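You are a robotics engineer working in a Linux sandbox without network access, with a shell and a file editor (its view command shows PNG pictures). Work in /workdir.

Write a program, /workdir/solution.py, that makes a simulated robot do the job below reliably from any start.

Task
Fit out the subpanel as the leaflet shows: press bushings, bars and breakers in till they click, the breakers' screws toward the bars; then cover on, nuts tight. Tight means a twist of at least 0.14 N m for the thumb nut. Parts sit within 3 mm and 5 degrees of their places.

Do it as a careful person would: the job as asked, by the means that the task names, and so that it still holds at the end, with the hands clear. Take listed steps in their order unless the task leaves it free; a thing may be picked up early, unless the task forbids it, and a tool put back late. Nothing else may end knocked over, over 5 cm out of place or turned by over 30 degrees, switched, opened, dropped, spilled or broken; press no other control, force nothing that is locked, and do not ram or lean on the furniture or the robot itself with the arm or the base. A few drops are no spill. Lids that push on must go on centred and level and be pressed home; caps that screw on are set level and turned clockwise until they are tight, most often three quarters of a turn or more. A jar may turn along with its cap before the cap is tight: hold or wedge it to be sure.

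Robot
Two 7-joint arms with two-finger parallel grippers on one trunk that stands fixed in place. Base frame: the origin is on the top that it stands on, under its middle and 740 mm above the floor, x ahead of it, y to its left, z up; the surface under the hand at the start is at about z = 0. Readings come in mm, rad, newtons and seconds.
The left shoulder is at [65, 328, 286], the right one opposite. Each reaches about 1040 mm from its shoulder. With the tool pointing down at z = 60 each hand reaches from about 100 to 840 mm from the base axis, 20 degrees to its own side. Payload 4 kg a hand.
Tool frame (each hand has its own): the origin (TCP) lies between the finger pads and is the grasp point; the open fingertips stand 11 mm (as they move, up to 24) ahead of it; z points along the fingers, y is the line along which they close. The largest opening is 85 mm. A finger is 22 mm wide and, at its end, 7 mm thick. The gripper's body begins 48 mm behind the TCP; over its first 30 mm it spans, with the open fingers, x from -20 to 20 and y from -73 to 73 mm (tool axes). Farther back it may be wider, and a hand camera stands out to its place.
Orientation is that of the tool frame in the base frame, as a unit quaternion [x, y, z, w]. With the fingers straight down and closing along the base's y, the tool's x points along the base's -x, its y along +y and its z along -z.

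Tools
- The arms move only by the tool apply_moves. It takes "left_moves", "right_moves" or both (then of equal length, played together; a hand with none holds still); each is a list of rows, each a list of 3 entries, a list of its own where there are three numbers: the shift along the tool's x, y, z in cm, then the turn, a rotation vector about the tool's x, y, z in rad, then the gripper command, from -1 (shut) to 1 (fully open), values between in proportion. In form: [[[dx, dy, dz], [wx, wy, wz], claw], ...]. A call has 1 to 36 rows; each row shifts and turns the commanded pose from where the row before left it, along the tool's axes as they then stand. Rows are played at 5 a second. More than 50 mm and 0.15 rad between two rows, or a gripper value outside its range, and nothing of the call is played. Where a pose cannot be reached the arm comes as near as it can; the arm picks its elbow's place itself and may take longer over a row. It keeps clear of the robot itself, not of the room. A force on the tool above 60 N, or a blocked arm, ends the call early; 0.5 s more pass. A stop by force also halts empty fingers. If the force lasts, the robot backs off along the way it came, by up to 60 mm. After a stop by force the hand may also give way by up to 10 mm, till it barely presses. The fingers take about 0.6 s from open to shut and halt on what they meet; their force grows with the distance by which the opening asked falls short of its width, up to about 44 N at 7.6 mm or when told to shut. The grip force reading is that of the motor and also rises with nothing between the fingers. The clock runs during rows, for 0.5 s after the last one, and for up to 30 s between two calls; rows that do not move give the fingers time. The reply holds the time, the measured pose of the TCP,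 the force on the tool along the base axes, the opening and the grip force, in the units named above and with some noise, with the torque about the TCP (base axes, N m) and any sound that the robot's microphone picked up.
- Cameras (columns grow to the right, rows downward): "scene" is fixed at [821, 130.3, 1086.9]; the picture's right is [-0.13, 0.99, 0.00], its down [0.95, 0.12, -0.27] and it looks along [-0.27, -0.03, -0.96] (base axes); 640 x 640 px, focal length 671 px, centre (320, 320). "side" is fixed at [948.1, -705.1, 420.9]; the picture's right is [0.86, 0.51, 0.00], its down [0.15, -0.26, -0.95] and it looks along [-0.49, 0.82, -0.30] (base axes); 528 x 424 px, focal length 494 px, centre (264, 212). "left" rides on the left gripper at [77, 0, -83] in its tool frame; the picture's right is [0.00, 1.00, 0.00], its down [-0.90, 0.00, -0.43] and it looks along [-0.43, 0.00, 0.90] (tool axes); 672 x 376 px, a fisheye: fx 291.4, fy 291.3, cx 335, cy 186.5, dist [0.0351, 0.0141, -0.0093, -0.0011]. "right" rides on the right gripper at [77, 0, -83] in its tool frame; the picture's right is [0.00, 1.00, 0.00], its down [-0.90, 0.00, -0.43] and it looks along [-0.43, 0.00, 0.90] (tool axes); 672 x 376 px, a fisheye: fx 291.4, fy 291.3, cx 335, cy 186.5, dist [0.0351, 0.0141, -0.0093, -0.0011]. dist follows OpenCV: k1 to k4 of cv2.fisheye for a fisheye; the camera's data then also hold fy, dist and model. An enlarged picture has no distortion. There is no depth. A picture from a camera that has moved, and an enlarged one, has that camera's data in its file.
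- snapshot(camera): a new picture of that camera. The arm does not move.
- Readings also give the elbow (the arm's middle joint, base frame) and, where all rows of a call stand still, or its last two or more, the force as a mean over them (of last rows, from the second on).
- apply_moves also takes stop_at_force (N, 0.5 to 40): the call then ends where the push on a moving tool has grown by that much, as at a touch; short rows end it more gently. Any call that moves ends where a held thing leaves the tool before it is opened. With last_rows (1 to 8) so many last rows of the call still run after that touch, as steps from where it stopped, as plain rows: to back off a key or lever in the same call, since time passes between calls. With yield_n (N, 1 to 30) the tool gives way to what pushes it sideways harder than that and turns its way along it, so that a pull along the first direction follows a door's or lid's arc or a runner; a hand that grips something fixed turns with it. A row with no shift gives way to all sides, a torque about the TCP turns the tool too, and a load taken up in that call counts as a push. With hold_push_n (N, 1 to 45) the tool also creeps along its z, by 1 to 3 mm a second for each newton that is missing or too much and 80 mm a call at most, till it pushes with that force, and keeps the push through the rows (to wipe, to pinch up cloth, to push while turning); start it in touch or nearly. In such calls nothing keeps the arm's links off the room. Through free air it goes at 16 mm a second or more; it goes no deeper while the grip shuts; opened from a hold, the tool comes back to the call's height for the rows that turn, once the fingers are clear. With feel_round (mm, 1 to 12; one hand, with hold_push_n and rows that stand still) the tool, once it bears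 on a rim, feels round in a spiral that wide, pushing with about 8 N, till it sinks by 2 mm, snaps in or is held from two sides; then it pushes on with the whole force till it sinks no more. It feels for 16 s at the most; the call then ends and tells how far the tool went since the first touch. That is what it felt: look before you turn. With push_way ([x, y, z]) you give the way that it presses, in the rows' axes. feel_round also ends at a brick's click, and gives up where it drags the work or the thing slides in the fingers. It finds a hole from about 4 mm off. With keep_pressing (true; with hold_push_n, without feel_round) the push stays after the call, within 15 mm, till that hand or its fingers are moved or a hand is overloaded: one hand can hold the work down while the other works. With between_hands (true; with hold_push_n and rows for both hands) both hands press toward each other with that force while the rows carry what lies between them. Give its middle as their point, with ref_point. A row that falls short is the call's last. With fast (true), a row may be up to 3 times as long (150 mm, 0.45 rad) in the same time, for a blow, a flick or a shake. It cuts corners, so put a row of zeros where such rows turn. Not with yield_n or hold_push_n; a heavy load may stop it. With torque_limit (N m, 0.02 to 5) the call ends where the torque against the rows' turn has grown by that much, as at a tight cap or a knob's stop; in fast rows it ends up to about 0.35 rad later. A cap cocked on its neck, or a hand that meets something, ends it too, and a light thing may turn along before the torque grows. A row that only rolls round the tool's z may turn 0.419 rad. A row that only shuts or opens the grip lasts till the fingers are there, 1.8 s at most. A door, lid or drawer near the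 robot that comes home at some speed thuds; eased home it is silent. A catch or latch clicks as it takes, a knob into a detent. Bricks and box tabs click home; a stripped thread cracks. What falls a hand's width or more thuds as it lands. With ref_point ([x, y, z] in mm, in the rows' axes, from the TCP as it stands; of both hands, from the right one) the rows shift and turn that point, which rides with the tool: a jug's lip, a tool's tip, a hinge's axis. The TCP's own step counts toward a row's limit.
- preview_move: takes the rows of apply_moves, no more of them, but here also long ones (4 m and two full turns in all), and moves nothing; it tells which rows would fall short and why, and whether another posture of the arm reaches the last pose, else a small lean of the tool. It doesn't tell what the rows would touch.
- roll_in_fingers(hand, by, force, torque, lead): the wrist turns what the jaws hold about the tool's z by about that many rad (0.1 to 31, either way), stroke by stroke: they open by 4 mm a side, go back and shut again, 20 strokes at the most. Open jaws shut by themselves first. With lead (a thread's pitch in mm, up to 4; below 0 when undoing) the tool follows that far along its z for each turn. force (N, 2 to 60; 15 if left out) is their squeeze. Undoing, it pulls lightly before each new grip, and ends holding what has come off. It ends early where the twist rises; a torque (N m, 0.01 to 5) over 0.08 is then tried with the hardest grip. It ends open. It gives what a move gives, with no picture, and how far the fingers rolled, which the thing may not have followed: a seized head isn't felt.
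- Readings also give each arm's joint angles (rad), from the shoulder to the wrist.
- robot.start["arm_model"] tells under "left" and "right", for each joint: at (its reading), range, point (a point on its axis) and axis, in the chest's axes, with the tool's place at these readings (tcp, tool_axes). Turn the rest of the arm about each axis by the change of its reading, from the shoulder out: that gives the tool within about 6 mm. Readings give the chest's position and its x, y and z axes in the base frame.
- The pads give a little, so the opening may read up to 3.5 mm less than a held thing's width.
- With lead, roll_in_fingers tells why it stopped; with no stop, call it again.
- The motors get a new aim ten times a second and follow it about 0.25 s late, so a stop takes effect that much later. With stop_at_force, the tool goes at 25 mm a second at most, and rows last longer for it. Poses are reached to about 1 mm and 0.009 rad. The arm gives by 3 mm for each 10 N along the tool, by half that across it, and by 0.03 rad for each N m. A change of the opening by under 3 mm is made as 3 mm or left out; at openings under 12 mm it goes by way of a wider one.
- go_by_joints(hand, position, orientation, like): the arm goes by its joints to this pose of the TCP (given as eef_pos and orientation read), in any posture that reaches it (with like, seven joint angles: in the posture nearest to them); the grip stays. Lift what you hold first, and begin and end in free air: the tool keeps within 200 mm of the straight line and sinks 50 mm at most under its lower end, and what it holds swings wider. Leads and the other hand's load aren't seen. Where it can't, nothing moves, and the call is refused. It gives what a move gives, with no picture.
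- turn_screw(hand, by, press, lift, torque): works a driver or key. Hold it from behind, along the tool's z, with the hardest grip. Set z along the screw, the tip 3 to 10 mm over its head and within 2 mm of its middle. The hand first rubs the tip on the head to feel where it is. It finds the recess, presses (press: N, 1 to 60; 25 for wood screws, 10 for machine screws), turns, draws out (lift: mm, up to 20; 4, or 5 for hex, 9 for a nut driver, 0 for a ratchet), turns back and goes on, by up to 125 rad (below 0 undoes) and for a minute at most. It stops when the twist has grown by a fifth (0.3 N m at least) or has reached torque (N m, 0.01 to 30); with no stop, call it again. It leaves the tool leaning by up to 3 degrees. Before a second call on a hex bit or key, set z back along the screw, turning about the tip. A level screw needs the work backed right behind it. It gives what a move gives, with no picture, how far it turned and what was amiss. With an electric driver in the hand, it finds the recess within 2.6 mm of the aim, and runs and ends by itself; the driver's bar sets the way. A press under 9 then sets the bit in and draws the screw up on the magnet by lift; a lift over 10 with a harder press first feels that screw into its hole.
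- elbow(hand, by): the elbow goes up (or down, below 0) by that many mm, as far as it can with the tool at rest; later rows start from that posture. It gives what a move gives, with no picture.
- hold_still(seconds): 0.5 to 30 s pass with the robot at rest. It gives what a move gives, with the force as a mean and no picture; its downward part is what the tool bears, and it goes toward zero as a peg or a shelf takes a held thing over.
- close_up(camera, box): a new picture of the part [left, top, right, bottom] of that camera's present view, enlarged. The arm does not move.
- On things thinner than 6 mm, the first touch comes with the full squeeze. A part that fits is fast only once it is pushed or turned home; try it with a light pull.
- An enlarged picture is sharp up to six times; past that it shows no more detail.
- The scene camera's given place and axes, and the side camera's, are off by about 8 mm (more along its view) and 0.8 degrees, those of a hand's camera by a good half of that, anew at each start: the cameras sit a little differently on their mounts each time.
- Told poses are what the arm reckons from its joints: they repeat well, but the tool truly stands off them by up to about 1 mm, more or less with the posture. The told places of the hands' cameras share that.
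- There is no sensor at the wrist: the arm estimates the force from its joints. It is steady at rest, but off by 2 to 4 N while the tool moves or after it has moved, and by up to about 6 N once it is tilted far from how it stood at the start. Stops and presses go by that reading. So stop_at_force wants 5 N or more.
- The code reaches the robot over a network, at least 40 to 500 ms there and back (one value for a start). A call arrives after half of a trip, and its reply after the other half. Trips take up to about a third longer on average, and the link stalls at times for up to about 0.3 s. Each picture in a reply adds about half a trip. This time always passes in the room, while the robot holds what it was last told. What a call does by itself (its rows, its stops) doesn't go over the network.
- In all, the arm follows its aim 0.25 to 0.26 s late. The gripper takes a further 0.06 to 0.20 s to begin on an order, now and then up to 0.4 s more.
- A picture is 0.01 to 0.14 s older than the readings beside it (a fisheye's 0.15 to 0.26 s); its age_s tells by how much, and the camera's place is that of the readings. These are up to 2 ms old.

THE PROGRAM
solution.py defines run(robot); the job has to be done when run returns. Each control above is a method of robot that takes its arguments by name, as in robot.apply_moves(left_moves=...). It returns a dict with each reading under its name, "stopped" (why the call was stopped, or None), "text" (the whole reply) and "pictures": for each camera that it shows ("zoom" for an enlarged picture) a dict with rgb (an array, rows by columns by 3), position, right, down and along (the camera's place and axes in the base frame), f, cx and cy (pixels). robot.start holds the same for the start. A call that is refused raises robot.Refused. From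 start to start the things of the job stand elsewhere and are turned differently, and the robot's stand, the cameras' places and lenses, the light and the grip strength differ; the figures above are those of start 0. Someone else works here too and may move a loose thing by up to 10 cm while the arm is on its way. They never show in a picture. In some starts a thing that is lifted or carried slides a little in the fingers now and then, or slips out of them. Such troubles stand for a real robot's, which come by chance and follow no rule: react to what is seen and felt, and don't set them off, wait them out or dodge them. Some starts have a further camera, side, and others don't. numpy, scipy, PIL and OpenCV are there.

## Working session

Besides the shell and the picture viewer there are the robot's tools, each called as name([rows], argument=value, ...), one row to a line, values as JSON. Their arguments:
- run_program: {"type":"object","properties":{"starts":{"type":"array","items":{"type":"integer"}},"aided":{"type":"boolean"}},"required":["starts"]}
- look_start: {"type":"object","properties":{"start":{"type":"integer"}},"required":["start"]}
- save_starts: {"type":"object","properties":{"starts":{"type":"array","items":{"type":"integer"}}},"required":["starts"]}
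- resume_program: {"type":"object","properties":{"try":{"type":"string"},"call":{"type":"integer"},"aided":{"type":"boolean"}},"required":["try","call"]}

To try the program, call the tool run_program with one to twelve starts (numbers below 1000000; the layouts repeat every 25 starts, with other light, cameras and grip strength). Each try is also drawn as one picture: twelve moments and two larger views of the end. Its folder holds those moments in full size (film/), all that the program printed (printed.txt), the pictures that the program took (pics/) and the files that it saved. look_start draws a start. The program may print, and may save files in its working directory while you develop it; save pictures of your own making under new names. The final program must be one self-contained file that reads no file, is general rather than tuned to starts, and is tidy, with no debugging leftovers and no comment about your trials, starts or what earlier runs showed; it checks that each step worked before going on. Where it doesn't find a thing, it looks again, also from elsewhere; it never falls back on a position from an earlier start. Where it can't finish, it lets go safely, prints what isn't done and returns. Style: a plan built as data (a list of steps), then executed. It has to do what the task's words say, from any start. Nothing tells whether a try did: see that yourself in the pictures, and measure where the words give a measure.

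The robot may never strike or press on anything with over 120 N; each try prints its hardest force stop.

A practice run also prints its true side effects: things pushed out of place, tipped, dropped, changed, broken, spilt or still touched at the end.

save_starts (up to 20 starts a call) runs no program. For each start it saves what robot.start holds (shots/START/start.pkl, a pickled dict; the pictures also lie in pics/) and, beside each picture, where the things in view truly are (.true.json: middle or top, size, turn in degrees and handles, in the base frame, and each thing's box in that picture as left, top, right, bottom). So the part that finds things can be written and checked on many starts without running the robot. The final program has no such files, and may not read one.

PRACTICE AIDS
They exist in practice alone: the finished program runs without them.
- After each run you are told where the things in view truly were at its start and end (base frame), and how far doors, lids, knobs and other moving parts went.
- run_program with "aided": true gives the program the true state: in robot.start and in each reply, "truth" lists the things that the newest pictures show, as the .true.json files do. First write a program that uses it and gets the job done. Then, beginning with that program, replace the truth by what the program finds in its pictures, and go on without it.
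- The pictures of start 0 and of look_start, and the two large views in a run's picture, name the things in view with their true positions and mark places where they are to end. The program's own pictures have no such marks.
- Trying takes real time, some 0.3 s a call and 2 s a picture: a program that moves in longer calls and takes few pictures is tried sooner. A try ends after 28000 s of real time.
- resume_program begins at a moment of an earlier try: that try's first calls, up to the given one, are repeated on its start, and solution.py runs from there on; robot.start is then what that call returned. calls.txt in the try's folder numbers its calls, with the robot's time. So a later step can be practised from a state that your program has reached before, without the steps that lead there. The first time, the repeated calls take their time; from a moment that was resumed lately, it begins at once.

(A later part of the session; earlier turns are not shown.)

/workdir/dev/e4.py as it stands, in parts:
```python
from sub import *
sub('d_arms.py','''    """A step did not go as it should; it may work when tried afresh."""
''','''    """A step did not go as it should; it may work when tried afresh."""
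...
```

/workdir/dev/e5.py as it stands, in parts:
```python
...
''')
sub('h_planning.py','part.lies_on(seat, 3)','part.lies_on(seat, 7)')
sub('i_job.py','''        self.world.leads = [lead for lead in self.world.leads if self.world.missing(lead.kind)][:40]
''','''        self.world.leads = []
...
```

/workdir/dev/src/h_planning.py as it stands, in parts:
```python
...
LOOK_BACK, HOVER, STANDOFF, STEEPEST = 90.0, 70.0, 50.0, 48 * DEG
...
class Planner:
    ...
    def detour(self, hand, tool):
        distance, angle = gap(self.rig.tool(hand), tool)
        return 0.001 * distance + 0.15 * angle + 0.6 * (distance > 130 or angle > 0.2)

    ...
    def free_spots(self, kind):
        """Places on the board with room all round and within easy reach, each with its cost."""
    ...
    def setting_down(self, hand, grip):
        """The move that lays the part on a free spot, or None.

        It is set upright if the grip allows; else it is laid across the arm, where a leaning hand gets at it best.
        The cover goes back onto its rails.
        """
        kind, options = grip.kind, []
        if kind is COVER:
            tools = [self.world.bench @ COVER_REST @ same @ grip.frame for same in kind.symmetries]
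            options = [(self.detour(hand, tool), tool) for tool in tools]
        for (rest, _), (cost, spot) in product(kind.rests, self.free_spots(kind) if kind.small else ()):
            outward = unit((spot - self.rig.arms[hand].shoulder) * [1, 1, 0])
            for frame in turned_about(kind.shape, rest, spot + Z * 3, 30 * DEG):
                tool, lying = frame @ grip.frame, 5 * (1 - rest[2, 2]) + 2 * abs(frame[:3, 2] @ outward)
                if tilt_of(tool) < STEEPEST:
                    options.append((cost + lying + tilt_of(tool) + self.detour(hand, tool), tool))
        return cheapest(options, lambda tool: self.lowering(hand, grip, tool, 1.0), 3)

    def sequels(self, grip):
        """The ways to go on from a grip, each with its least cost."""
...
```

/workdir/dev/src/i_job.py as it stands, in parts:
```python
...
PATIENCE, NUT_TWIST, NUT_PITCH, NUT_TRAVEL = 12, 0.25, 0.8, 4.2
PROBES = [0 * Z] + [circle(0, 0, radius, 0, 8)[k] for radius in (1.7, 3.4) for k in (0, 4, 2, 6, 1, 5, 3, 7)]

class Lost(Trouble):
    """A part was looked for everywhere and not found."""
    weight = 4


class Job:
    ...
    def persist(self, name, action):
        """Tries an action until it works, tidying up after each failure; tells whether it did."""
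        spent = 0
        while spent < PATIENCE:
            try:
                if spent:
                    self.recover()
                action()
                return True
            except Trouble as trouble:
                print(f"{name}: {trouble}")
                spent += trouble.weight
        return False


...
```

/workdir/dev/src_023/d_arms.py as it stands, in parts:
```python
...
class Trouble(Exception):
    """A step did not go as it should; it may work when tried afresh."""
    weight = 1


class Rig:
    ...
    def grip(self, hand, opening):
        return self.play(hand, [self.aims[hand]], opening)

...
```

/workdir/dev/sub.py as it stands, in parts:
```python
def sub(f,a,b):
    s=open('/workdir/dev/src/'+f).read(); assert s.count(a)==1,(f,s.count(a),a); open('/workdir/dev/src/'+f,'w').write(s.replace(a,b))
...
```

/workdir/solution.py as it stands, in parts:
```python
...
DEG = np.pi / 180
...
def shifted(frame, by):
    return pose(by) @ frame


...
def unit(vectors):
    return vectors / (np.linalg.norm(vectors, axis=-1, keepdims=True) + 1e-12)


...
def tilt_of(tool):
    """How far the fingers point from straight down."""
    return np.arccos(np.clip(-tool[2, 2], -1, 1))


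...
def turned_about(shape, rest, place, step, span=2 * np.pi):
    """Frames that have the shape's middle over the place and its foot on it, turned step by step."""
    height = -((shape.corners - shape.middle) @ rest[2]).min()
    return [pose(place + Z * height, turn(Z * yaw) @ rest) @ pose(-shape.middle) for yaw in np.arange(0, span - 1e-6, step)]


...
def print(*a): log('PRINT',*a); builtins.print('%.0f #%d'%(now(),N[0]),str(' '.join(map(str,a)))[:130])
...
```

```bash
cd /workdir/dev; python - <<'E'
from sub import *
sub('h_planning.py','''        for (rest, _), (cost, spot) in product(kind.rests, self.free_spots(kind) if kind.small else ()):
            outward = unit((spot - self.rig.arms[hand].shoulder) * [1, 1, 0])
            for frame in turned_about(kind.shape, rest, spot + Z * 3, 30 * DEG):
                tool, lying = frame @ grip.frame, 5 * (1 - rest[2, 2]) + 2 * abs(frame[:3, 2] @ outward)
                if tilt_of(tool) < STEEPEST:
                    options.append((cost + lying + tilt_of(tool) + self.detour(hand, tool), tool))
''','''        for (rest, _), (cost, spot) in product(kind.rests, self.free_spots(kind) if kind.small else ()):
            outward = unit((spot - self.rig.arms[hand].shoulder) * [1, 1, 0])
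            for frame in turned_about(kind.shape, rest, spot + Z * 3, 30 * DEG):
                tool, lying = frame @ grip.frame, 5 * (1 - rest[2, 2]) + 2 * abs(frame[:3, 2] @ outward)
                if tilt_of(tool) < STEEPEST:
                    options.append((cost + lying + tilt_of(tool) + self.detour(hand, tool), tool))
        if grip.measured:
            options += [(cost + 20, shifted(tool, Z * 12)) for cost, tool in options]
''')
sub('h_planning.py','''        The cover goes back onto its rails.
''','''        The cover goes back onto its rails.  A part that has slid up the fingers may be let go a little high.
''')
sub('i_job.py','''            except Trouble as trouble:
                print(f"{name}: {trouble}")
                spent += trouble.weight
''','''            except (Trouble, *FAILED_FITS) as trouble:
                print(f"{name}: {trouble}")
                spent += 4 if isinstance(trouble, Lost) else 1
''')
sub('i_job.py','''    """A part was looked for everywhere and not found."""
    weight = 4
''','''    """A part was looked for everywhere and not found."""
''')
sub('d_arms.py','''    """A step did not go as it should; it may work when tried afresh."""
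    weight = 1
''','''    """A step did not go as it should; it may work when tried afresh."""
''')
sub('i_job.py','''PROBES = [''','''FAILED_FITS = (ArithmeticError, IndexError, ValueError, cv2.error)
PROBES = [''')
E
python build.py; cat build.py; cd ..; python - <<'E'
import ast,re
from collections import Counter
s=open('solution.py').read(); t=ast.parse(s)
words=Counter(re.findall(r'[A-Za-z_]\w*',s))
defs=[n.name for n in ast.walk(t) if isinstance(n,(ast.FunctionDef,ast.ClassDef))]+[n.id for n in ast.walk(t) if isinstance(n,ast.Name) and isinstance(n.ctx,ast.Store)]+[a.asname or a.name for n in ast.walk(t) if isinstance(n,(ast.Import,ast.ImportFrom)) for a in n.names]+[n.attr for n in ast.walk(t) if isinstance(n,ast.Attribute) and isinstance(n.ctx,ast.Store)]
print('once:',sorted({d for d in defs if words[d]==1}))
for f in ast.walk(t):
    if isinstance(f,ast.FunctionDef):
        loads={n.id for n in ast.walk(f) if isinstance(n,ast.Name) and isinstance(n.ctx,ast.Load)}
        un={n.id for n in ast.walk(f) if isinstance(n,ast.Name) and isinstance(n.ctx,ast.Store)}|{a.arg for a in f.args.args}
        un=un-loads-{'_','self'}
        if un: print(f.name,un)
L=[(i+1,len(l)) for i,l in enumerate(s.splitlines()) if len(l)>120]; print(len(L),'long lines'); print(len(s.splitlines()),'lines')
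E
cd dev/src; awk 'length>120{print FILENAME":"FNR": "$0}' *.py
```

```text
2465 lines
import sys,glob,os
os.chdir(os.path.dirname(os.path.abspath(__file__)))
def source(extra=()):
    return '\n\n'.join(open(f).read().rstrip('\n')+'\n' for f in sorted(glob.glob('src/*.py'))+list(extra))
if __name__=='__main__':
    open('../solution.py','w').write(source(sys.argv[1:]))
    print(len(open('../solution.py').read().splitlines()),'lines')
once: ['run']
30 long lines
2465 lines
c_vision.py:121:         pull = prior @ np.r_[carry(expected, shape.middle) - pivot, cv2.Rodrigues(expected[:3, :3] @ frame[:3, :3].T)[0].ravel()]
c_vision.py:219:         x, y = (np.clip(np.round(each / cell).astype(int) + margin, 0, 2 * margin) for each in ((spots * rolls).real, (spots * rolls).imag))
c_vision.py:225:             facing = turn(swing_between(plane[:3, 2], unit(eye - place))) @ plane[:3, :3] @ turn(Z * np.angle(rolls[roll, 0]))
c_vision.py:233:     return [pose(place + Z * height, turn(Z * yaw) @ rest) @ pose(-shape.middle) for yaw in np.arange(0, span - 1e-6, step)]
c_vision.py:251:                for frame in nearer_and_farther(view, PANEL.shape, rough @ spin(Z * yaw * DEG), (-16, -12, -8, -4, 0, 4, 8, 12, 16))]
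d_arms.py:101:     a, b = (np.r_[np.linalg.norm(p[:2] - centre[:2]), heading(p - centre), p[2]] for p in (ends[0][:3, 3], ends[1][:3, 3]))
d_arms.py:138:         return pose(self.reading[f"{hand}_eef_pos"], Rotation.from_quat(self.reading[f"{hand}_orientation"]).as_matrix())
d_arms.py:150:         links = [np.r_[point, [LINK_RADIUS] * 3, np.eye(3).ravel()] for point in self.arms[hand].links(self.joints(hand))]
d_arms.py:190:         ways = [arc(start, goal, arm.shoulder, *options) for options in product((0, 190, 260, 350), (0, 90), (False, True))]
d_arms.py:193:             checked = (frame for before, after in zip([start] + frames, frames) for frame in line(before, after, margin))
e_cameras.py:51:             near = [carry(told @ mount @ inverse(told) @ seen, PADS.middle) - carry(tool, PADS.middle) for told, seen, tool in pads]
f_finding.py:167:         guesses = [moved for guess in turned for moved in nearer_and_farther(view, shape, guess, (-15, 0, 15) if close else (0,))]
f_finding.py:189:         near = [other for other, _ in chosen if np.linalg.norm(carry(other, shape.middle) - middle) < 0.5 * shape.radius]
f_finding.py:198:     peaks = [(score, frame, view) for view, centre in windows for score, frame in search_all_ways(view, shape, kind.round, centre)]
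f_finding.py:241:     _, frame = best_fit(kind.shape, starts, view, (3, 3, 2, 2, 1.5, 1), (5, 5, 2, 0.05, 0.05, 0.05), others=others, expected=seat)
g_world.py:13:     before: for the kind last taken, the overview and the loose parts at that time; change: where the overview differs now.
g_world.py:73:         """The part's score, less where it has misled before or nothing has changed, and nothing within another thing."""
g_world.py:77:         return part.score * 0.8 ** sum(part.is_near(ghost, 15) for ghost in self.ghosts) * 0.4 ** self.is_background(part)
g_world.py:84:                 part.keep_face(next((lead for lead in self.leads if lead.kind is part.kind and lead.is_near(part, 25)), part))
g_world.py:190:         found = sightings([kind], [(view, pose(spot, self.bench[:3, :3]), WINDOW) for spot in spots], self.floor, screens, 4)
g_world.py:202:         found, worth = refined(kinds, rough.frame, view, self.floor, screens, 14), partial(self.belief, instead_of=rough)
h_planning.py:77:     given, found = np.concatenate([grip.hand(grip.frame)] + [grip.hand(backed(grip.frame, back), 12) for back in (0, 25)]), []
h_planning.py:83:                     room = min(room, distances(grip.hand(grip.frame), taker.hand(backed(taker.frame, back), 14), 10).min())
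h_planning.py:117:         failed = sum(distance < 15 and angle < 0.4 for distance, angle in (gap(tools[0], tool) for tool in self.failures))
h_planning.py:159:         options = [(grip.cost + 6 * tilt_of(grip.frame), hand, grip) for hand, grip in product(HANDS, grips(self.step.kind))]
h_planning.py:185:             strains = (self.strain(hand, giver, backed(giver, 70)), self.strain(OTHER[hand], receiver, backed(receiver, STANDOFF)))
h_planning.py:188:         places = [(cost + rise / 100, carry(self.world.bench, (x, y, 120 + rise))) for rise in (0, 50) for cost, x, y in (
h_planning.py:190:         return cheapest([(cost + abs(yaw), place, yaw) for cost, place in places for yaw in (0, -0.45, 0.45)], judge, 3, 3.0)
h_planning.py:246:                 grip.hand(backed(tool, back), wider) for back in (0, 18, 45, LOOK_BACK)]), around[part], 5).min() for wider in (16, 9)}
i_job.py:70:             self.rig.travel(hand, tool, hand_shape(85).blocks, np.r_[self.world.stand, BENCH.blocks(shifted(rough, Z * 100))])
```

```bash
cd /workdir; ls; ls dev dev/src; wc -l dev/src/*.py; cd dev/src; awk 'length>120{print FILENAME":"FNR": "$0}' *.py
```

```text
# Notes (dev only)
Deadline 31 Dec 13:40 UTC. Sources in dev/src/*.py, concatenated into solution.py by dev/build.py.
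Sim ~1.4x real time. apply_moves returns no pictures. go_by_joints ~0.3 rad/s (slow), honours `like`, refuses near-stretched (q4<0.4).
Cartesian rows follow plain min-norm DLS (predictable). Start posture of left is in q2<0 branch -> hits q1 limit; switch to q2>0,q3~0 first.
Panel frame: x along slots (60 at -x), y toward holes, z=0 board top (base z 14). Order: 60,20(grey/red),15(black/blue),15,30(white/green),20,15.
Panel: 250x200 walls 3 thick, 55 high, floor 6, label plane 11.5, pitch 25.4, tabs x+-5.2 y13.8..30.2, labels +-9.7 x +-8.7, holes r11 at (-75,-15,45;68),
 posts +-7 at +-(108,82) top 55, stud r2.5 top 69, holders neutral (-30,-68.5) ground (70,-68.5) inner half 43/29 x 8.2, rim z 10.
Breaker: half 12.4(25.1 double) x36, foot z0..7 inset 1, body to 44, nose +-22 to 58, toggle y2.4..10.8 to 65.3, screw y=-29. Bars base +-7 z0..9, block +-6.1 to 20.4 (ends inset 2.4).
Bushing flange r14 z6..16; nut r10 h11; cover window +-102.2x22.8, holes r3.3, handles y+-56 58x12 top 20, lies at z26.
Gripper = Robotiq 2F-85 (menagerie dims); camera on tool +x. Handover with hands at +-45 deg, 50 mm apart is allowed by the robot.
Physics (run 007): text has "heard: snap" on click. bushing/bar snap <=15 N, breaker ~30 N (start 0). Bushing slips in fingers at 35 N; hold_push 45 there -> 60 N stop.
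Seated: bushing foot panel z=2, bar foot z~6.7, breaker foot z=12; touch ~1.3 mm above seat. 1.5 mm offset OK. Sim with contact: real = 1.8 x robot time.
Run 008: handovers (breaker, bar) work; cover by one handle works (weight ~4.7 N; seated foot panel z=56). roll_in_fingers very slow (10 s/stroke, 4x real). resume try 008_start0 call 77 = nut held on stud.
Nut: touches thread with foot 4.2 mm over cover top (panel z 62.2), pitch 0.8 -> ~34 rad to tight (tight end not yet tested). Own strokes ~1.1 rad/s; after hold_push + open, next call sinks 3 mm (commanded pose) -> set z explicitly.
run_program runs starts in PARALLEL (>=4). Reply costs ~1.1k tokens/start + printed tail -> log to file, print little.
dev
pics
runs
shots
solution.py
start0
dev:
a.png
b.png
base.py
boxfit.pkl
brief.sh
build.py
c.png
cal0.py
cal1.py
cat.py
d5.pkl
d6.pkl
e1.py
e2.py
e3.py
e4.py
e5.py
e6.py
fake.py
fbox.py
fitdims.py
fparts.py
fparts2.py
g.py
inhand.pkl
kin0.py
lib.py
m0.png
m1.pkl
m12.png
m18.png
m24.png
m6.png
mont.py
o1.txt
o2.txt
prep.py
prof.py
r10.sh
rect.py
rf.sh
rp.py
show.py
src
src_021b
src_022
src_023
sub.py
t1.py
t10.py
t11.py
t12.py
t13.py
t14.py
t15.py
t16.py
t17.py
t18.py
t19.py
t2.py
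t20.py
t21.py
t22.py
t23.py
t24.py
t25.py
t26.py
t27.py
t28.py
t29.py
t3.py
t30.py
t31.py
t32.py
t33.py
t34.py
t35.py
t36.py
t37.py
t38.py
t39.py
t4.py
t40.py
t41.py
t42.py
t43.py
t44.py
t45.py
t46.py
t47.py
t48.py
t49.py
t5.py
t50.py
t51.py
t52.py
t53.py
t54.py
t55.py
t56.py
t57.py
t58.py
t59.py
t6.py
t60.py
t7.py
t8.py
t9.py
t_gxz.png
t_gy10.png
t_gy25.png
t_gy47.png
t_gy85.png
touch.pkl
tr.py
v0.pkl
x1.py
x2.py
x3.py
x4.py
x5.py
x6.py
x_common.py
x_cut.py
x_dev.py
x_drop.py

dev/src:
a_geom.py
b_shapes.py
c_vision.py
d_arms.py
e_cameras.py
f_finding.py
g_world.py
h_planning.py
i_job.py
   241 dev/src/a_geom.py
   284 dev/src/b_shapes.py
   276 dev/src/c_vision.py
   247 dev/src/d_arms.py
    59 dev/src/e_cameras.py
   242 dev/src/f_finding.py
   265 dev/src/g_world.py
   275 dev/src/h_planning.py
   560 dev/src/i_job.py
  2449 total
c_vision.py:121:         pull = prior @ np.r_[carry(expected, shape.middle) - pivot, cv2.Rodrigues(expected[:3, :3] @ frame[:3, :3].T)[0].ravel()]
c_vision.py:219:         x, y = (np.clip(np.round(each / cell).astype(int) + margin, 0, 2 * margin) for each in ((spots * rolls).real, (spots * rolls).imag))
c_vision.py:225:             facing = turn(swing_between(plane[:3, 2], unit(eye - place))) @ plane[:3, :3] @ turn(Z * np.angle(rolls[roll, 0]))
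c_vision.py:233:     return [pose(place + Z * height, turn(Z * yaw) @ rest) @ pose(-shape.middle) for yaw in np.arange(0, span - 1e-6, step)]
c_vision.py:251:                for frame in nearer_and_farther(view, PANEL.shape, rough @ spin(Z * yaw * DEG), (-16, -12, -8, -4, 0, 4, 8, 12, 16))]
d_arms.py:101:     a, b = (np.r_[np.linalg.norm(p[:2] - centre[:2]), heading(p - centre), p[2]] for p in (ends[0][:3, 3], ends[1][:3, 3]))
d_arms.py:138:         return pose(self.reading[f"{hand}_eef_pos"], Rotation.from_quat(self.reading[f"{hand}_orientation"]).as_matrix())
d_arms.py:150:         links = [np.r_[point, [LINK_RADIUS] * 3, np.eye(3).ravel()] for point in self.arms[hand].links(self.joints(hand))]
d_arms.py:190:         ways = [arc(start, goal, arm.shoulder, *options) for options in product((0, 190, 260, 350), (0, 90), (False, True))]
d_arms.py:193:             checked = (frame for before, after in zip([start] + frames, frames) for frame in line(before, after, margin))
e_cameras.py:51:             near = [carry(told @ mount @ inverse(told) @ seen, PADS.middle) - carry(tool, PADS.middle) for told, seen, tool in pads]
f_finding.py:167:         guesses = [moved for guess in turned for moved in nearer_and_farther(view, shape, guess, (-15, 0, 15) if close else (0,))]
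f_finding.py:189:         near = [other for other, _ in chosen if np.linalg.norm(carry(other, shape.middle) - middle) < 0.5 * shape.radius]
f_finding.py:198:     peaks = [(score, frame, view) for view, centre in windows for score, frame in search_all_ways(view, shape, kind.round, centre)]
f_finding.py:241:     _, frame = best_fit(kind.shape, starts, view, (3, 3, 2, 2, 1.5, 1), (5, 5, 2, 0.05, 0.05, 0.05), others=others, expected=seat)
g_world.py:13:     before: for the kind last taken, the overview and the loose parts at that time; change: where the overview differs now.
g_world.py:73:         """The part's score, less where it has misled before or nothing has changed, and nothing within another thing."""
g_world.py:77:         return part.score * 0.8 ** sum(part.is_near(ghost, 15) for ghost in self.ghosts) * 0.4 ** self.is_background(part)
g_world.py:84:                 part.keep_face(next((lead for lead in self.leads if lead.kind is part.kind and lead.is_near(part, 25)), part))
g_world.py:190:         found = sightings([kind], [(view, pose(spot, self.bench[:3, :3]), WINDOW) for spot in spots], self.floor, screens, 4)
g_world.py:202:         found, worth = refined(kinds, rough.frame, view, self.floor, screens, 14), partial(self.belief, instead_of=rough)
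h_planning.py:77:     given, found = np.concatenate([grip.hand(grip.frame)] + [grip.hand(backed(grip.frame, back), 12) for back in (0, 25)]), []
h_planning.py:83:                     room = min(room, distances(grip.hand(grip.frame), taker.hand(backed(taker.frame, back), 14), 10).min())
h_planning.py:117:         failed = sum(distance < 15 and angle < 0.4 for distance, angle in (gap(tools[0], tool) for tool in self.failures))
h_planning.py:159:         options = [(grip.cost + 6 * tilt_of(grip.frame), hand, grip) for hand, grip in product(HANDS, grips(self.step.kind))]
h_planning.py:185:             strains = (self.strain(hand, giver, backed(giver, 70)), self.strain(OTHER[hand], receiver, backed(receiver, STANDOFF)))
h_planning.py:188:         places = [(cost + rise / 100, carry(self.world.bench, (x, y, 120 + rise))) for rise in (0, 50) for cost, x, y in (
h_planning.py:190:         return cheapest([(cost + abs(yaw), place, yaw) for cost, place in places for yaw in (0, -0.45, 0.45)], judge, 3, 3.0)
h_planning.py:246:                 grip.hand(backed(tool, back), wider) for back in (0, 18, 45, LOOK_BACK)]), around[part], 5).min() for wider in (16, 9)}
i_job.py:70:             self.rig.travel(hand, tool, hand_shape(85).blocks, np.r_[self.world.stand, BENCH.blocks(shifted(rough, Z * 100))])
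```

```bash
cd /workdir/dev; cat sub.py; cat build.py; cat rf.sh; cat brief.sh; cd src; for x in "c_vision.py 117 124" "c_vision.py 215 234" "c_vision.py 248 253" "d_arms.py 98 104" "d_arms.py 136 152" "d_arms.py 187 196" "e_cameras.py 47 54" "f_finding.py 164 169" "f_finding.py 186 200" "f_finding.py 238 242"; do set -- $x; echo "--- $1"; sed -n "$2,$3p" $1; done
```

```text
def sub(f,a,b):
    s=open('/workdir/dev/src/'+f).read(); assert s.count(a)==1,(f,s.count(a),a); open('/workdir/dev/src/'+f,'w').write(s.replace(a,b))
def between(f,a,b,new):
    s=open('/workdir/dev/src/'+f).read(); assert s.count(a)==1,(f,s.count(a),a); i=s.index(a); j=s.index(b,i) if b else len(s); open('/workdir/dev/src/'+f,'w').write(s[:i]+new+s[j:])
import sys,glob,os
os.chdir(os.path.dirname(os.path.abspath(__file__)))
def source(extra=()):
    return '\n\n'.join(open(f).read().rstrip('\n')+'\n' for f in sorted(glob.glob('src/*.py'))+list(extra))
if __name__=='__main__':
    open('../solution.py','w').write(source(sys.argv[1:]))
    print(len(open('../solution.py').read().splitlines()),'lines')
f(){ for i in $*; do OMP_NUM_THREADS=1 timeout 130 python fake.py $i 2>&1 | sed -E 's/bushing\[[^;]*t0\][^;]*; //g; s/thumb n\[. w20 t0\][^;]*; //g; s/[0-9]+ A br\[. w44 t0\][^;]*; //g'; done; }
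f $1 > o1.txt & f $2 > o2.txt; wait; cat o1.txt o2.txt
# one line per try: touches (L), pushes (p), clicks (*), troubles (T)
for d in $*; do echo -n "$(basename $d): "; awk '/^===/{printf "|%s%s", $2,substr($3,1,1)} /lower cpu/{printf " %s",$4} /hold_push_n/{match($0,/hold_push_n.: [0-9]+/); p=substr($0,RSTART+14,RLENGTH-14)} /snap/{printf " p%s*",p; p=""} /in_place/{printf " (%s)",$4} /^PRINT/{printf " T"} END{print ""}' $d/log.txt; done
--- c_vision.py
        if count % 3 == 0:
            index = visible_edges(view, shape, frame, others)
        pivot = carry(frame, shape.middle)
        normal = prior.copy()
        pull = prior @ np.r_[carry(expected, shape.middle) - pivot, cv2.Rodrigues(expected[:3, :3] @ frame[:3, :3].T)[0].ravel()]
        if len(index) > 3:
            points, ways, offsets, strength = match_edges(view, shape, frame, index, reach)
            rates = np.c_[ways, np.cross(points - pivot, ways)]
--- c_vision.py
    if maps.max(0)[margin // 2:-margin // 2, margin // 2:-margin // 2].sum() < 4000:
        return []
    patches = np.lib.stride_tricks.sliding_window_view(maps, (side, side), (1, 2))
    for axes, spots, ways in aspects(shape, is_round, round(np.linalg.norm(eye - centre) / 50) * 50):
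        x, y = (np.clip(np.round(each / cell).astype(int) + margin, 0, 2 * margin) for each in ((spots * rolls).real, (spots * rolls).imag))
        scores = patches[np.round(np.angle(ways * rolls) * 12 / np.pi).astype(int) % 12, y, x].sum(1, dtype=np.uint16)
        best = scores.reshape(len(rolls), -1).max(1)
        for roll in np.argsort(best)[-8 if is_round else -2:]:
            row, column = np.unravel_index(scores[roll].argmax(), (side, side))
            place = carry(plane, np.array([column - half, row - half, 0]) * cell)
            facing = turn(swing_between(plane[:3, 2], unit(eye - place))) @ plane[:3, :3] @ turn(Z * np.angle(rolls[roll, 0]))
            peaks.append((best[roll] / 100 / (len(spots) + 8), pose(place, facing @ axes) @ pose(-shape.middle)))
    return sorted(peaks, key=lambda peak: -peak[0])[:60]


def turned_about(shape, rest, place, step, span=2 * np.pi):
    """Frames that have the shape's middle over the place and its foot on it, turned step by step."""
    height = -((shape.corners - shape.middle) @ rest[2]).min()
    return [pose(place + Z * height, turn(Z * yaw) @ rest) @ pose(-shape.middle) for yaw in np.arange(0, span - 1e-6, step)]

--- c_vision.py
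def sight_panel(view, rough):
    """The panel's frame as an uncalibrated picture shows it."""
    guesses = [frame for yaw in (-3, -1.5, 0, 1.5, 3)
               for frame in nearer_and_farther(view, PANEL.shape, rough @ spin(Z * yaw * DEG), (-16, -12, -8, -4, 0, 4, 8, 12, 16))]
    frame = search(view, PANEL.shape, guesses, shifted(rough, Z * 20), 45, 1.5, 1)[0][1]
    for offsets in ((-6, -3, 0, 3, 6), (-3, 0, 3)):
--- d_arms.py
    ends = [raised(frame, max(height, frame[2, 3])) for frame in (start, goal)]
    swing, twist = swing_and_twist(*ends)
    twist -= long_way * 2 * np.pi * np.sign(twist)
    a, b = (np.r_[np.linalg.norm(p[:2] - centre[:2]), heading(p - centre), p[2]] for p in (ends[0][:3, 3], ends[1][:3, 3]))
    length = np.linalg.norm(np.abs(b - a) * [1, max(a[0], b[0]), 1] + 4 * bulge * np.array([0.5, 0, 1]))
    count = int(max(length / ROW_MM, np.hypot(np.linalg.norm(swing), twist) / ROW_RAD)) + 1
    frames = line(start, ends[0]) if ends[0][2, 3] > start[2, 3] else []
--- d_arms.py

    def tool(self, hand):
        return pose(self.reading[f"{hand}_eef_pos"], Rotation.from_quat(self.reading[f"{hand}_orientation"]).as_matrix())

    def joints(self, hand):
        return np.array(self.reading[f"{hand}_joint angles"])

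    def width(self, hand):
        return self.reading[f"{hand}_grip_width"]

    def force(self, hand):
        return np.array(self.reading[f"{hand}_contact_force"])

    def blocks(self, hand):
        links = [np.r_[point, [LINK_RADIUS] * 3, np.eye(3).ravel()] for point in self.arms[hand].links(self.joints(hand))]
        return np.r_[hand_shape(round(self.width(hand))).blocks(self.tool(hand)), links]

--- d_arms.py
        """The cheapest free way to the goal, as stretches between which the elbow is raised."""
        arm, start = self.arms[hand], self.aims[hand]
        at_ends = distances(np.r_[body(start), body(goal)], obstacles).min() - 2
        ways = [arc(start, goal, arm.shoulder, *options) for options in product((0, 190, 260, 350), (0, 90), (False, True))]
        for margin, frames in product((25, 14, 7), sorted(ways, key=len)):
            angles, stretches = self.joints(hand), [[]]
            checked = (frame for before, after in zip([start] + frames, frames) for frame in line(before, after, margin))
            if any(distances(body(frame), obstacles).min() < min(margin, at_ends) for frame in checked):
                continue
            for before, frame in zip([start] + frames, frames):
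--- e_cameras.py
        """
        def misfit(values):
            mount, panel = as_frame(values[:6]), sightings[0][1] @ as_frame(values[6:])
            errors = [as_six(inverse(panel) @ told @ mount @ inverse(told) @ seen) for told, seen in sightings]
            near = [carry(told @ mount @ inverse(told) @ seen, PADS.middle) - carry(tool, PADS.middle) for told, seen, tool in pads]
            return np.r_[np.ravel(errors / np.array([0.6, 0.6, 0.7, 0.004, 0.004, 0.003])), np.median(near, 0) / 0.2,
                         values[:6] / [6, 6, 6, 0.01, 0.01, 0.01], panel[2, 3] - BOARD_TOP, panel[2, :2] / 0.002]

--- f_finding.py
    def starts(frame, tilts):
        yaws = (0,) if kind.round else np.array([-5, 0, 5]) * shape.grain / shape.radius
        turned = [pose(middle, tilt @ turn(Z * yaw)) @ pose(-middle) @ frame for tilt, yaw in product(tilts, yaws)]
        guesses = [moved for guess in turned for moved in nearer_and_farther(view, shape, guess, (-15, 0, 15) if close else (0,))]
        return [found for _, found in search(view, shape, guesses, pose(middle), reach, 1.5 * shape.grain, 1)]

--- f_finding.py
    chosen = []
    for _, frame, view in sorted(peaks, key=lambda peak: -peak[0]):
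        middle = carry(frame, shape.middle)
        near = [other for other, _ in chosen if np.linalg.norm(carry(other, shape.middle) - middle) < 0.5 * shape.radius]
        if len(chosen) < count and len(near) < 2 + kind.leans:
            chosen.append((frame, view))
    return ranked(part for frame, view in chosen for part in refined(kinds, frame, view, floor, others))


def tumbled(kinds, windows, floor, others, count):
    """Parts of these kinds that lie in any way at all, the likeliest first.  A window is a view and a point."""
    kind, shape = kinds[0], kinds[0].shape
    peaks = [(score, frame, view) for view, centre in windows for score, frame in search_all_ways(view, shape, kind.round, centre)]
    fitted = []
    for _, frame, view in sorted(peaks, key=lambda peak: -peak[0])[:12 * count]:
--- f_finding.py
def near_seat(kind, seat, view, others):
    """The part as the view shows it on or beside its seat."""
    starts = [seat] + slid(kind.shape, [seat], view, 12, 2)
    _, frame = best_fit(kind.shape, starts, view, (3, 3, 2, 2, 1.5, 1), (5, 5, 2, 0.05, 0.05, 0.05), others=others, expected=seat)
    return judged([kind], frame, view, others)[0]
```

```bash
cd /workdir/dev/src; cat g_world.py
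```

```text
# ---------------------------------------------------------------- what is known of the bench

TILE = 118.0
NEAR_TILES = list(product((-270, -50, 170, 390), (-155, 70)))
TILES = list(product((-490, -270, -50, 170, 390, 610), (-155, 70, 295)))
SURE, LIKELY, FAINT = 0.55, 0.46, 0.33


class World:
    """The panel, the parts that are in it and the things that lie about.

    leads: parts that may be there; ghosts: parts that were believed to be there and were not.
    before: for the kind last taken, the overview and the loose parts at that time; change: where the overview differs now.
    """

    def __init__(self, rig, cameras):
        self.rig, self.cameras = rig, cameras
        self.bench = self.panel = self.overview = self.change = None
        self.loose, self.leads, self.ghosts, self.seats = [], [], [], []
        self.lifted, self.pictures, self.before = set(), {}, {}
        stand = Shape(1e3).block(-65, 65, -65, 65, 0, 900)
        for x, y, _ in (arm.shoulder for arm in rig.arms.values()):
            stand.block(x - 50, x + 50, y - 50, y + 50, 0, 190)
        self.stand = stand.done().blocks(np.eye(4))

    def things(self, without=None):
        seated = [Part(kind, self.panel @ seat) for kind, seat in self.seats]
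        return [Part(PANEL, self.panel)] + seated + [part for part in self.loose if part is not without]

    def screens(self, without=None):
        return [thing.screen for thing in self.things(without)]

    def obstacles(self, without=None):
        """Blocks round everything; the bench is set a little lower, since fingertips work close above it."""
        if self.bench is None:
            return np.r_[self.stand, BENCH.blocks(pose(Z * 280))]
        blocks = [BENCH.blocks(shifted(self.bench, -Z * 1.5)), self.stand]
        for thing in self.things(without):
            blocks.append(thing.blocks)
            blocks[-1][:, 3:6] += 12 * (thing.kind is LEAFLET)
        return np.concatenate(blocks)

    def over_panel(self, points):
        x, y, _ = carry(inverse(self.panel), points).T
        return (np.abs(x) < 122) & (np.abs(y) < 97)

    def floor(self, kind, points):
        """The height at which a thing of this kind would lie at each of the points."""
        x, y, _ = carry(inverse(self.bench), points).T
        covered = any(seated is COVER for seated, _ in self.seats)
        within = RIM + 2 if covered else RIM if kind is COVER else np.where(np.abs(y) < 38, SLOT_FLOOR, FLOOR)
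        heights = BOARD_TOP + np.where(self.over_panel(points), within, 12 * (kind is COVER))
        return heights * ((np.abs(x) < 356) & (np.abs(y + 50) < 166) & (kind is not LEAFLET))

    def fallen(self, kind, frame, score):
        return Part(kind, shifted(frame, -Z * clearance(kind, frame, self.floor)), score)

    def missing(self, kind):
        return kind.count - sum(thing.kind is kind for thing in self.things())

    def is_at_source(self, part):
        return any(part.is_near(other, part.kind.shape.radius / 2) for other in self.before[part.kind][1])

    def is_background(self, part):
        """Whether the scene camera shows just what it showed at this place before such a part was taken."""
        if part.kind not in self.before or self.is_at_source(part):
            return False
        points = carry(part.frame, part.kind.shape.points[::3])
        shown = self.overview.shows(points + Z * 2, self.screens(part))
        return shown.mean() > 0.4 and np.mean(sample(self.change, self.overview.project(points[shown])[0]) > 0) < 0.3

    def belief(self, part, instead_of=None):
        """The part's score, less where it has misled before or nothing has changed, and nothing within another thing."""
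        solid = np.concatenate([self.stand] + [thing.blocks for thing in self.things(instead_of)])
        if part.kind is not LEAFLET and distances(part.blocks, solid).min() < -8:
            return 0.0
        return part.score * 0.8 ** sum(part.is_near(ghost, 15) for ghost in self.ghosts) * 0.4 ** self.is_background(part)

    def admit(self, parts, least):
        """Takes on those of the parts that are still missing and likely enough; tells whether there were any."""
        count = len(self.loose)
        for part in ranked(parts):
            if part.score > least and self.missing(part.kind) > 0 and self.belief(part) > least:
                part.keep_face(next((lead for lead in self.leads if lead.kind is part.kind and lead.is_near(part, 25)), part))
                self.loose.append(part)
        return len(self.loose) > count

    def doubt(self, part):
        self.loose.remove(part)
        self.leads.append(part)

    def mistrust(self, part):
        self.doubt(part)
        self.ghosts.append(part)

    def take(self, part):
        self.before = {part.kind: (self.overview, [other for other in self.loose if other.kind is part.kind])}
        self.change = differences(self.overview, self.overview)
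        self.loose.remove(part)
        self.lifted.add(part.kind)

    def build_in(self, part, seat):
        self.loose.remove(part)
        self.seats.append((part.kind, seat))
        self.before = {}

    def mask(self, view, kind):
        """Keeps searches off known things; the panel is searched only for what may have dropped into it."""
        view.pass_over(self.screens()[kind in self.lifted:] + [(edge, self.bench, 0) for edge in BENCH_EDGES])
        return view

    # ---- with the scene camera; the arms must be out of its way

    def scene(self, kind, x, y):
        """A picture of one tile of the bench; large things need the whole view."""
        if kind.small and (x, y) not in self.pictures:
            self.pictures[x, y] = self.cameras.look("scene", carry(self.bench, rectangle(x, x, y, y, 20, -TILE - 47)))
        return self.pictures[x, y] if kind.small else self.overview

    def survey(self):
        """Brings the list of loose things up to date; what is not seen clearly becomes a lead."""
        self.pictures, self.overview = {}, self.cameras.overview()
        for earlier, _ in self.before.values():
            self.change = differences(earlier, self.overview)
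        for part in [part for part in self.loose if not self.still_there(part)]:
            self.doubt(part)
        for last, kinds in product((False, True), FAMILIES):
            kinds = [kind for kind in kinds if self.missing(kind) > 0]
            if kinds:
                areas = [(self.mask(self.scene(kinds[0], x, y), None), self.bench @ pose((x, y, 0)), TILE)
                         for x, y in (NEAR_TILES if kinds[0].small else TILES)]
                found = sightings(kinds, areas, self.floor, self.screens(), 4 + 3 * sum(map(self.missing, kinds)))
                self.admit(found, FAINT if last and not kinds[0].clamps else SURE)
                self.leads += found * last

    def still_there(self, part):
        place, shape, screens = carry(inverse(self.bench), part.middle)[:2], part.kind.shape, self.screens(part)
        view = self.scene(part.kind, *min(TILES, key=lambda centre: np.abs(place - centre).max()))
        if view.shows(part.corners + Z * 3, screens).mean() < 0.25:
            return True
        reaches = np.multiply((4, 3, 2, 2, 1.5), shape.grain)
        frame = fit(shape, part.frame, view, reaches, (4, 4, 0.5, 0.02, 0.02, 0.05), screens)
        seen = judged([part.kind], frame, view, screens)[0]
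        return seen.score > 0.3 and seen.is_near(part, 3 * shape.grain)

    # ---- where to look for a missing part

    def promising(self, kind, parts):
        parts = [part for part in parts if part.kind is kind and part.score > 0.25 and self.belief(part) > 0.25]
        return distinct(parts, self.missing(kind) + 2)

    def leads_to(self, kind):
        return self.promising(kind, self.leads)

    def changes(self, kind):
        """Parts at the places that have changed since one was taken; the place that it left comes last."""
        if kind not in self.before:
            return []
        self.overview.pass_over([part.screen for part in self.loose])
        change, found = self.change * self.overview.unexplained, []
        _, labels, _, middles = cv2.connectedComponentsWithStats(cv2.dilate(np.uint8(change > 0), np.ones((5, 5))))
        amounts = np.bincount(labels.ravel(), change.ravel())
        for k in np.argsort(-amounts)[:4]:
            guess = pose(self.overview.point_at(middles[k], 45), self.bench[:3, :3]) @ pose(-kind.shape.middle)
            if amounts[k] > max(3, amounts.max() / 25):
                found.append(Part(kind, grounded(kind, guess, self.overview, self.floor), FAINT))
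        return sorted(found, key=self.is_at_source)

    def hints(self, kind):
        """What the scene camera shows that could be such a part, however it lies."""
        self.pictures = {}
        return self.promising(kind, [part for x, y in TILES for part in self.spotted(
            kind, self.scene(kind, x, y), carry(self.bench, (x, y, 0)))])

    def everywhere(self, kind):
        """Parts that it may have been taken for, and then places all over the bench, the panel first."""
        lookalikes = [part for part in self.loose if part.kind is not kind and part.kind in family(kind)]
        for part in lookalikes:
            self.loose.remove(part)
            yield part
        places = [(x, y) for x, y in product((-60, 60), (-45, 45))] + sorted(TILES, key=np.linalg.norm)
        for x, y in places:
            yield self.fallen(kind, self.bench @ pose((x, y, 0)), 0.0)

    def spotted(self, kind, view, place):
        """Parts of this kind that the view shows within a tile round the place, however they lie."""
        spots = place + np.array(list(product((-75, 0, 75), (-75, 0, 75), [0]))) @ self.bench[:3, :3].T
        spots[:, 2] = self.floor(kind, spots) + 0.45 * kind.shape.radius
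        screens, view = self.screens(), self.mask(view, kind)
        found = sightings([kind], [(view, pose(spot, self.bench[:3, :3]), WINDOW) for spot in spots], self.floor, screens, 4)
        return found + tumbled([kind], [(view, spot) for spot in spots if kind.small], self.floor, screens, 6)

    # ---- with a hand's camera

    def close_view(self, hand, part):
        return self.cameras.look(hand, ball(part.middle, part.kind.shape.radius + 45))

    def recognised(self, view, rough):
        """The likeliest part that the view shows at a rough sighting, however it lies."""
        kinds, screens = family(rough.kind), self.screens(rough)
        view.pass_over(screens[1:])
        found, worth = refined(kinds, rough.frame, view, self.floor, screens, 14), partial(self.belief, instead_of=rough)
        if worth(likeliest(found, rough, worth)) < SURE and rough.kind.small:
            found = ranked(found + tumbled(kinds, [(view, rough.middle)], self.floor, screens, 10))[:30]
        return likeliest(found, rough, worth)

    def discover(self, hand, lead):
        """Looks for a part at the lead, or else all round it; gives what was seen."""
        found = [self.recognised(self.close_view(hand, lead), lead)] if lead.score else []
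        if not self.admit(found, SURE):
            view = self.cameras.look(hand, ball(lead.middle, TILE + 30))
            for rough in self.promising(lead.kind, self.spotted(lead.kind, view, lead.middle)):
                found.append(self.recognised(self.close_view(hand, rough), rough))
            self.admit(found, SURE)
        return found

    def inspect(self, hand, target):
        """Measures the target and its neighbours; tells whether it lies where it was seen before."""
        view = self.close_view(hand, target)
        seen = self.recognised(view, target)
        steady = seen.is_near(target, 10)
        if (seen.score < FAINT) if steady else (self.belief(seen, target) < LIKELY):
            self.mistrust(target)
            raise Trouble(f"the {target.kind.name} is not where it was seen")
        target.update(seen)
        for part in self.loose:
            if part is not target and part.kind.leans and part.kind.small and part.distance(target) < 28:
                view.pass_over([])
                seen = likeliest(refined(family(part.kind), part.frame, view, self.floor, self.screens(part), 6), part)
                if seen.score > 0.5:
                    part.update(seen)
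        return steady

    def measured(self, view, shape, frame, screens, spread):
        starts = [frame @ pose(step) for step in (0 * Z, *circle(0, 0, 2.5, 0, 4), *circle(0, 0, 5, 0, 4))]
        return best_fit(shape, starts, view, (4, 3, 3, 2, 1.5, 1.5, 1, 1), spread, expected=frame, others=screens)

    def measure_panel(self, hand, held=()):
        """Sets the panel's frame to what this hand's camera shows."""
        view = self.cameras.look(hand, carry(self.panel, PANEL.shape.corners))
        score, frame = self.measured(view, PANEL.shape, self.panel, [*self.screens()[1:], *held],
                                     (5, 5, 2, 0.003, 0.003, 0.02))
        if score < 0.45:
            raise Trouble("the panel is not seen clearly")
        self.panel = frame

    def measure_row(self, hand, held):
        """Sets the panel's frame by the breakers, as far as they show through the cover's window."""
        view = self.cameras.look(hand, carry(self.panel, ROW.corners))
        screens = [part.screen for part in self.loose] + held
        score, frame = self.measured(view, ROW, self.panel, screens, (3, 3, 0.7, 0.002, 0.002, 0.01))
        if score > 0.35:
            self.panel = frame

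    def measure_stud(self, hand, place, held):
        """Sets the panel's frame by the cover that lies on it, and then by the stud at this place."""
        lid, foot = pose(Z * RIM), pose(place)
        view = self.cameras.look(hand, ball(carry(self.panel, place), 90))
        score, cover = self.measured(view, COVER.shape, self.panel @ lid, held, (3, 3, 1, 0.003, 0.003, 0.01))
        if score < 0.3:
            raise Trouble("the cover is not seen clearly")
        panel = cover @ inverse(lid)
        view = self.cameras.look(hand, ball(carry(panel, place), 25))
        stud = fit(STUD, panel @ foot, view, (1.5, 1.2, 1, 0.8, 0.8), (0.8, 0.8, 0.1, 0.001, 0.001, 0.001), held)
        self.panel = stud @ inverse(foot)
```

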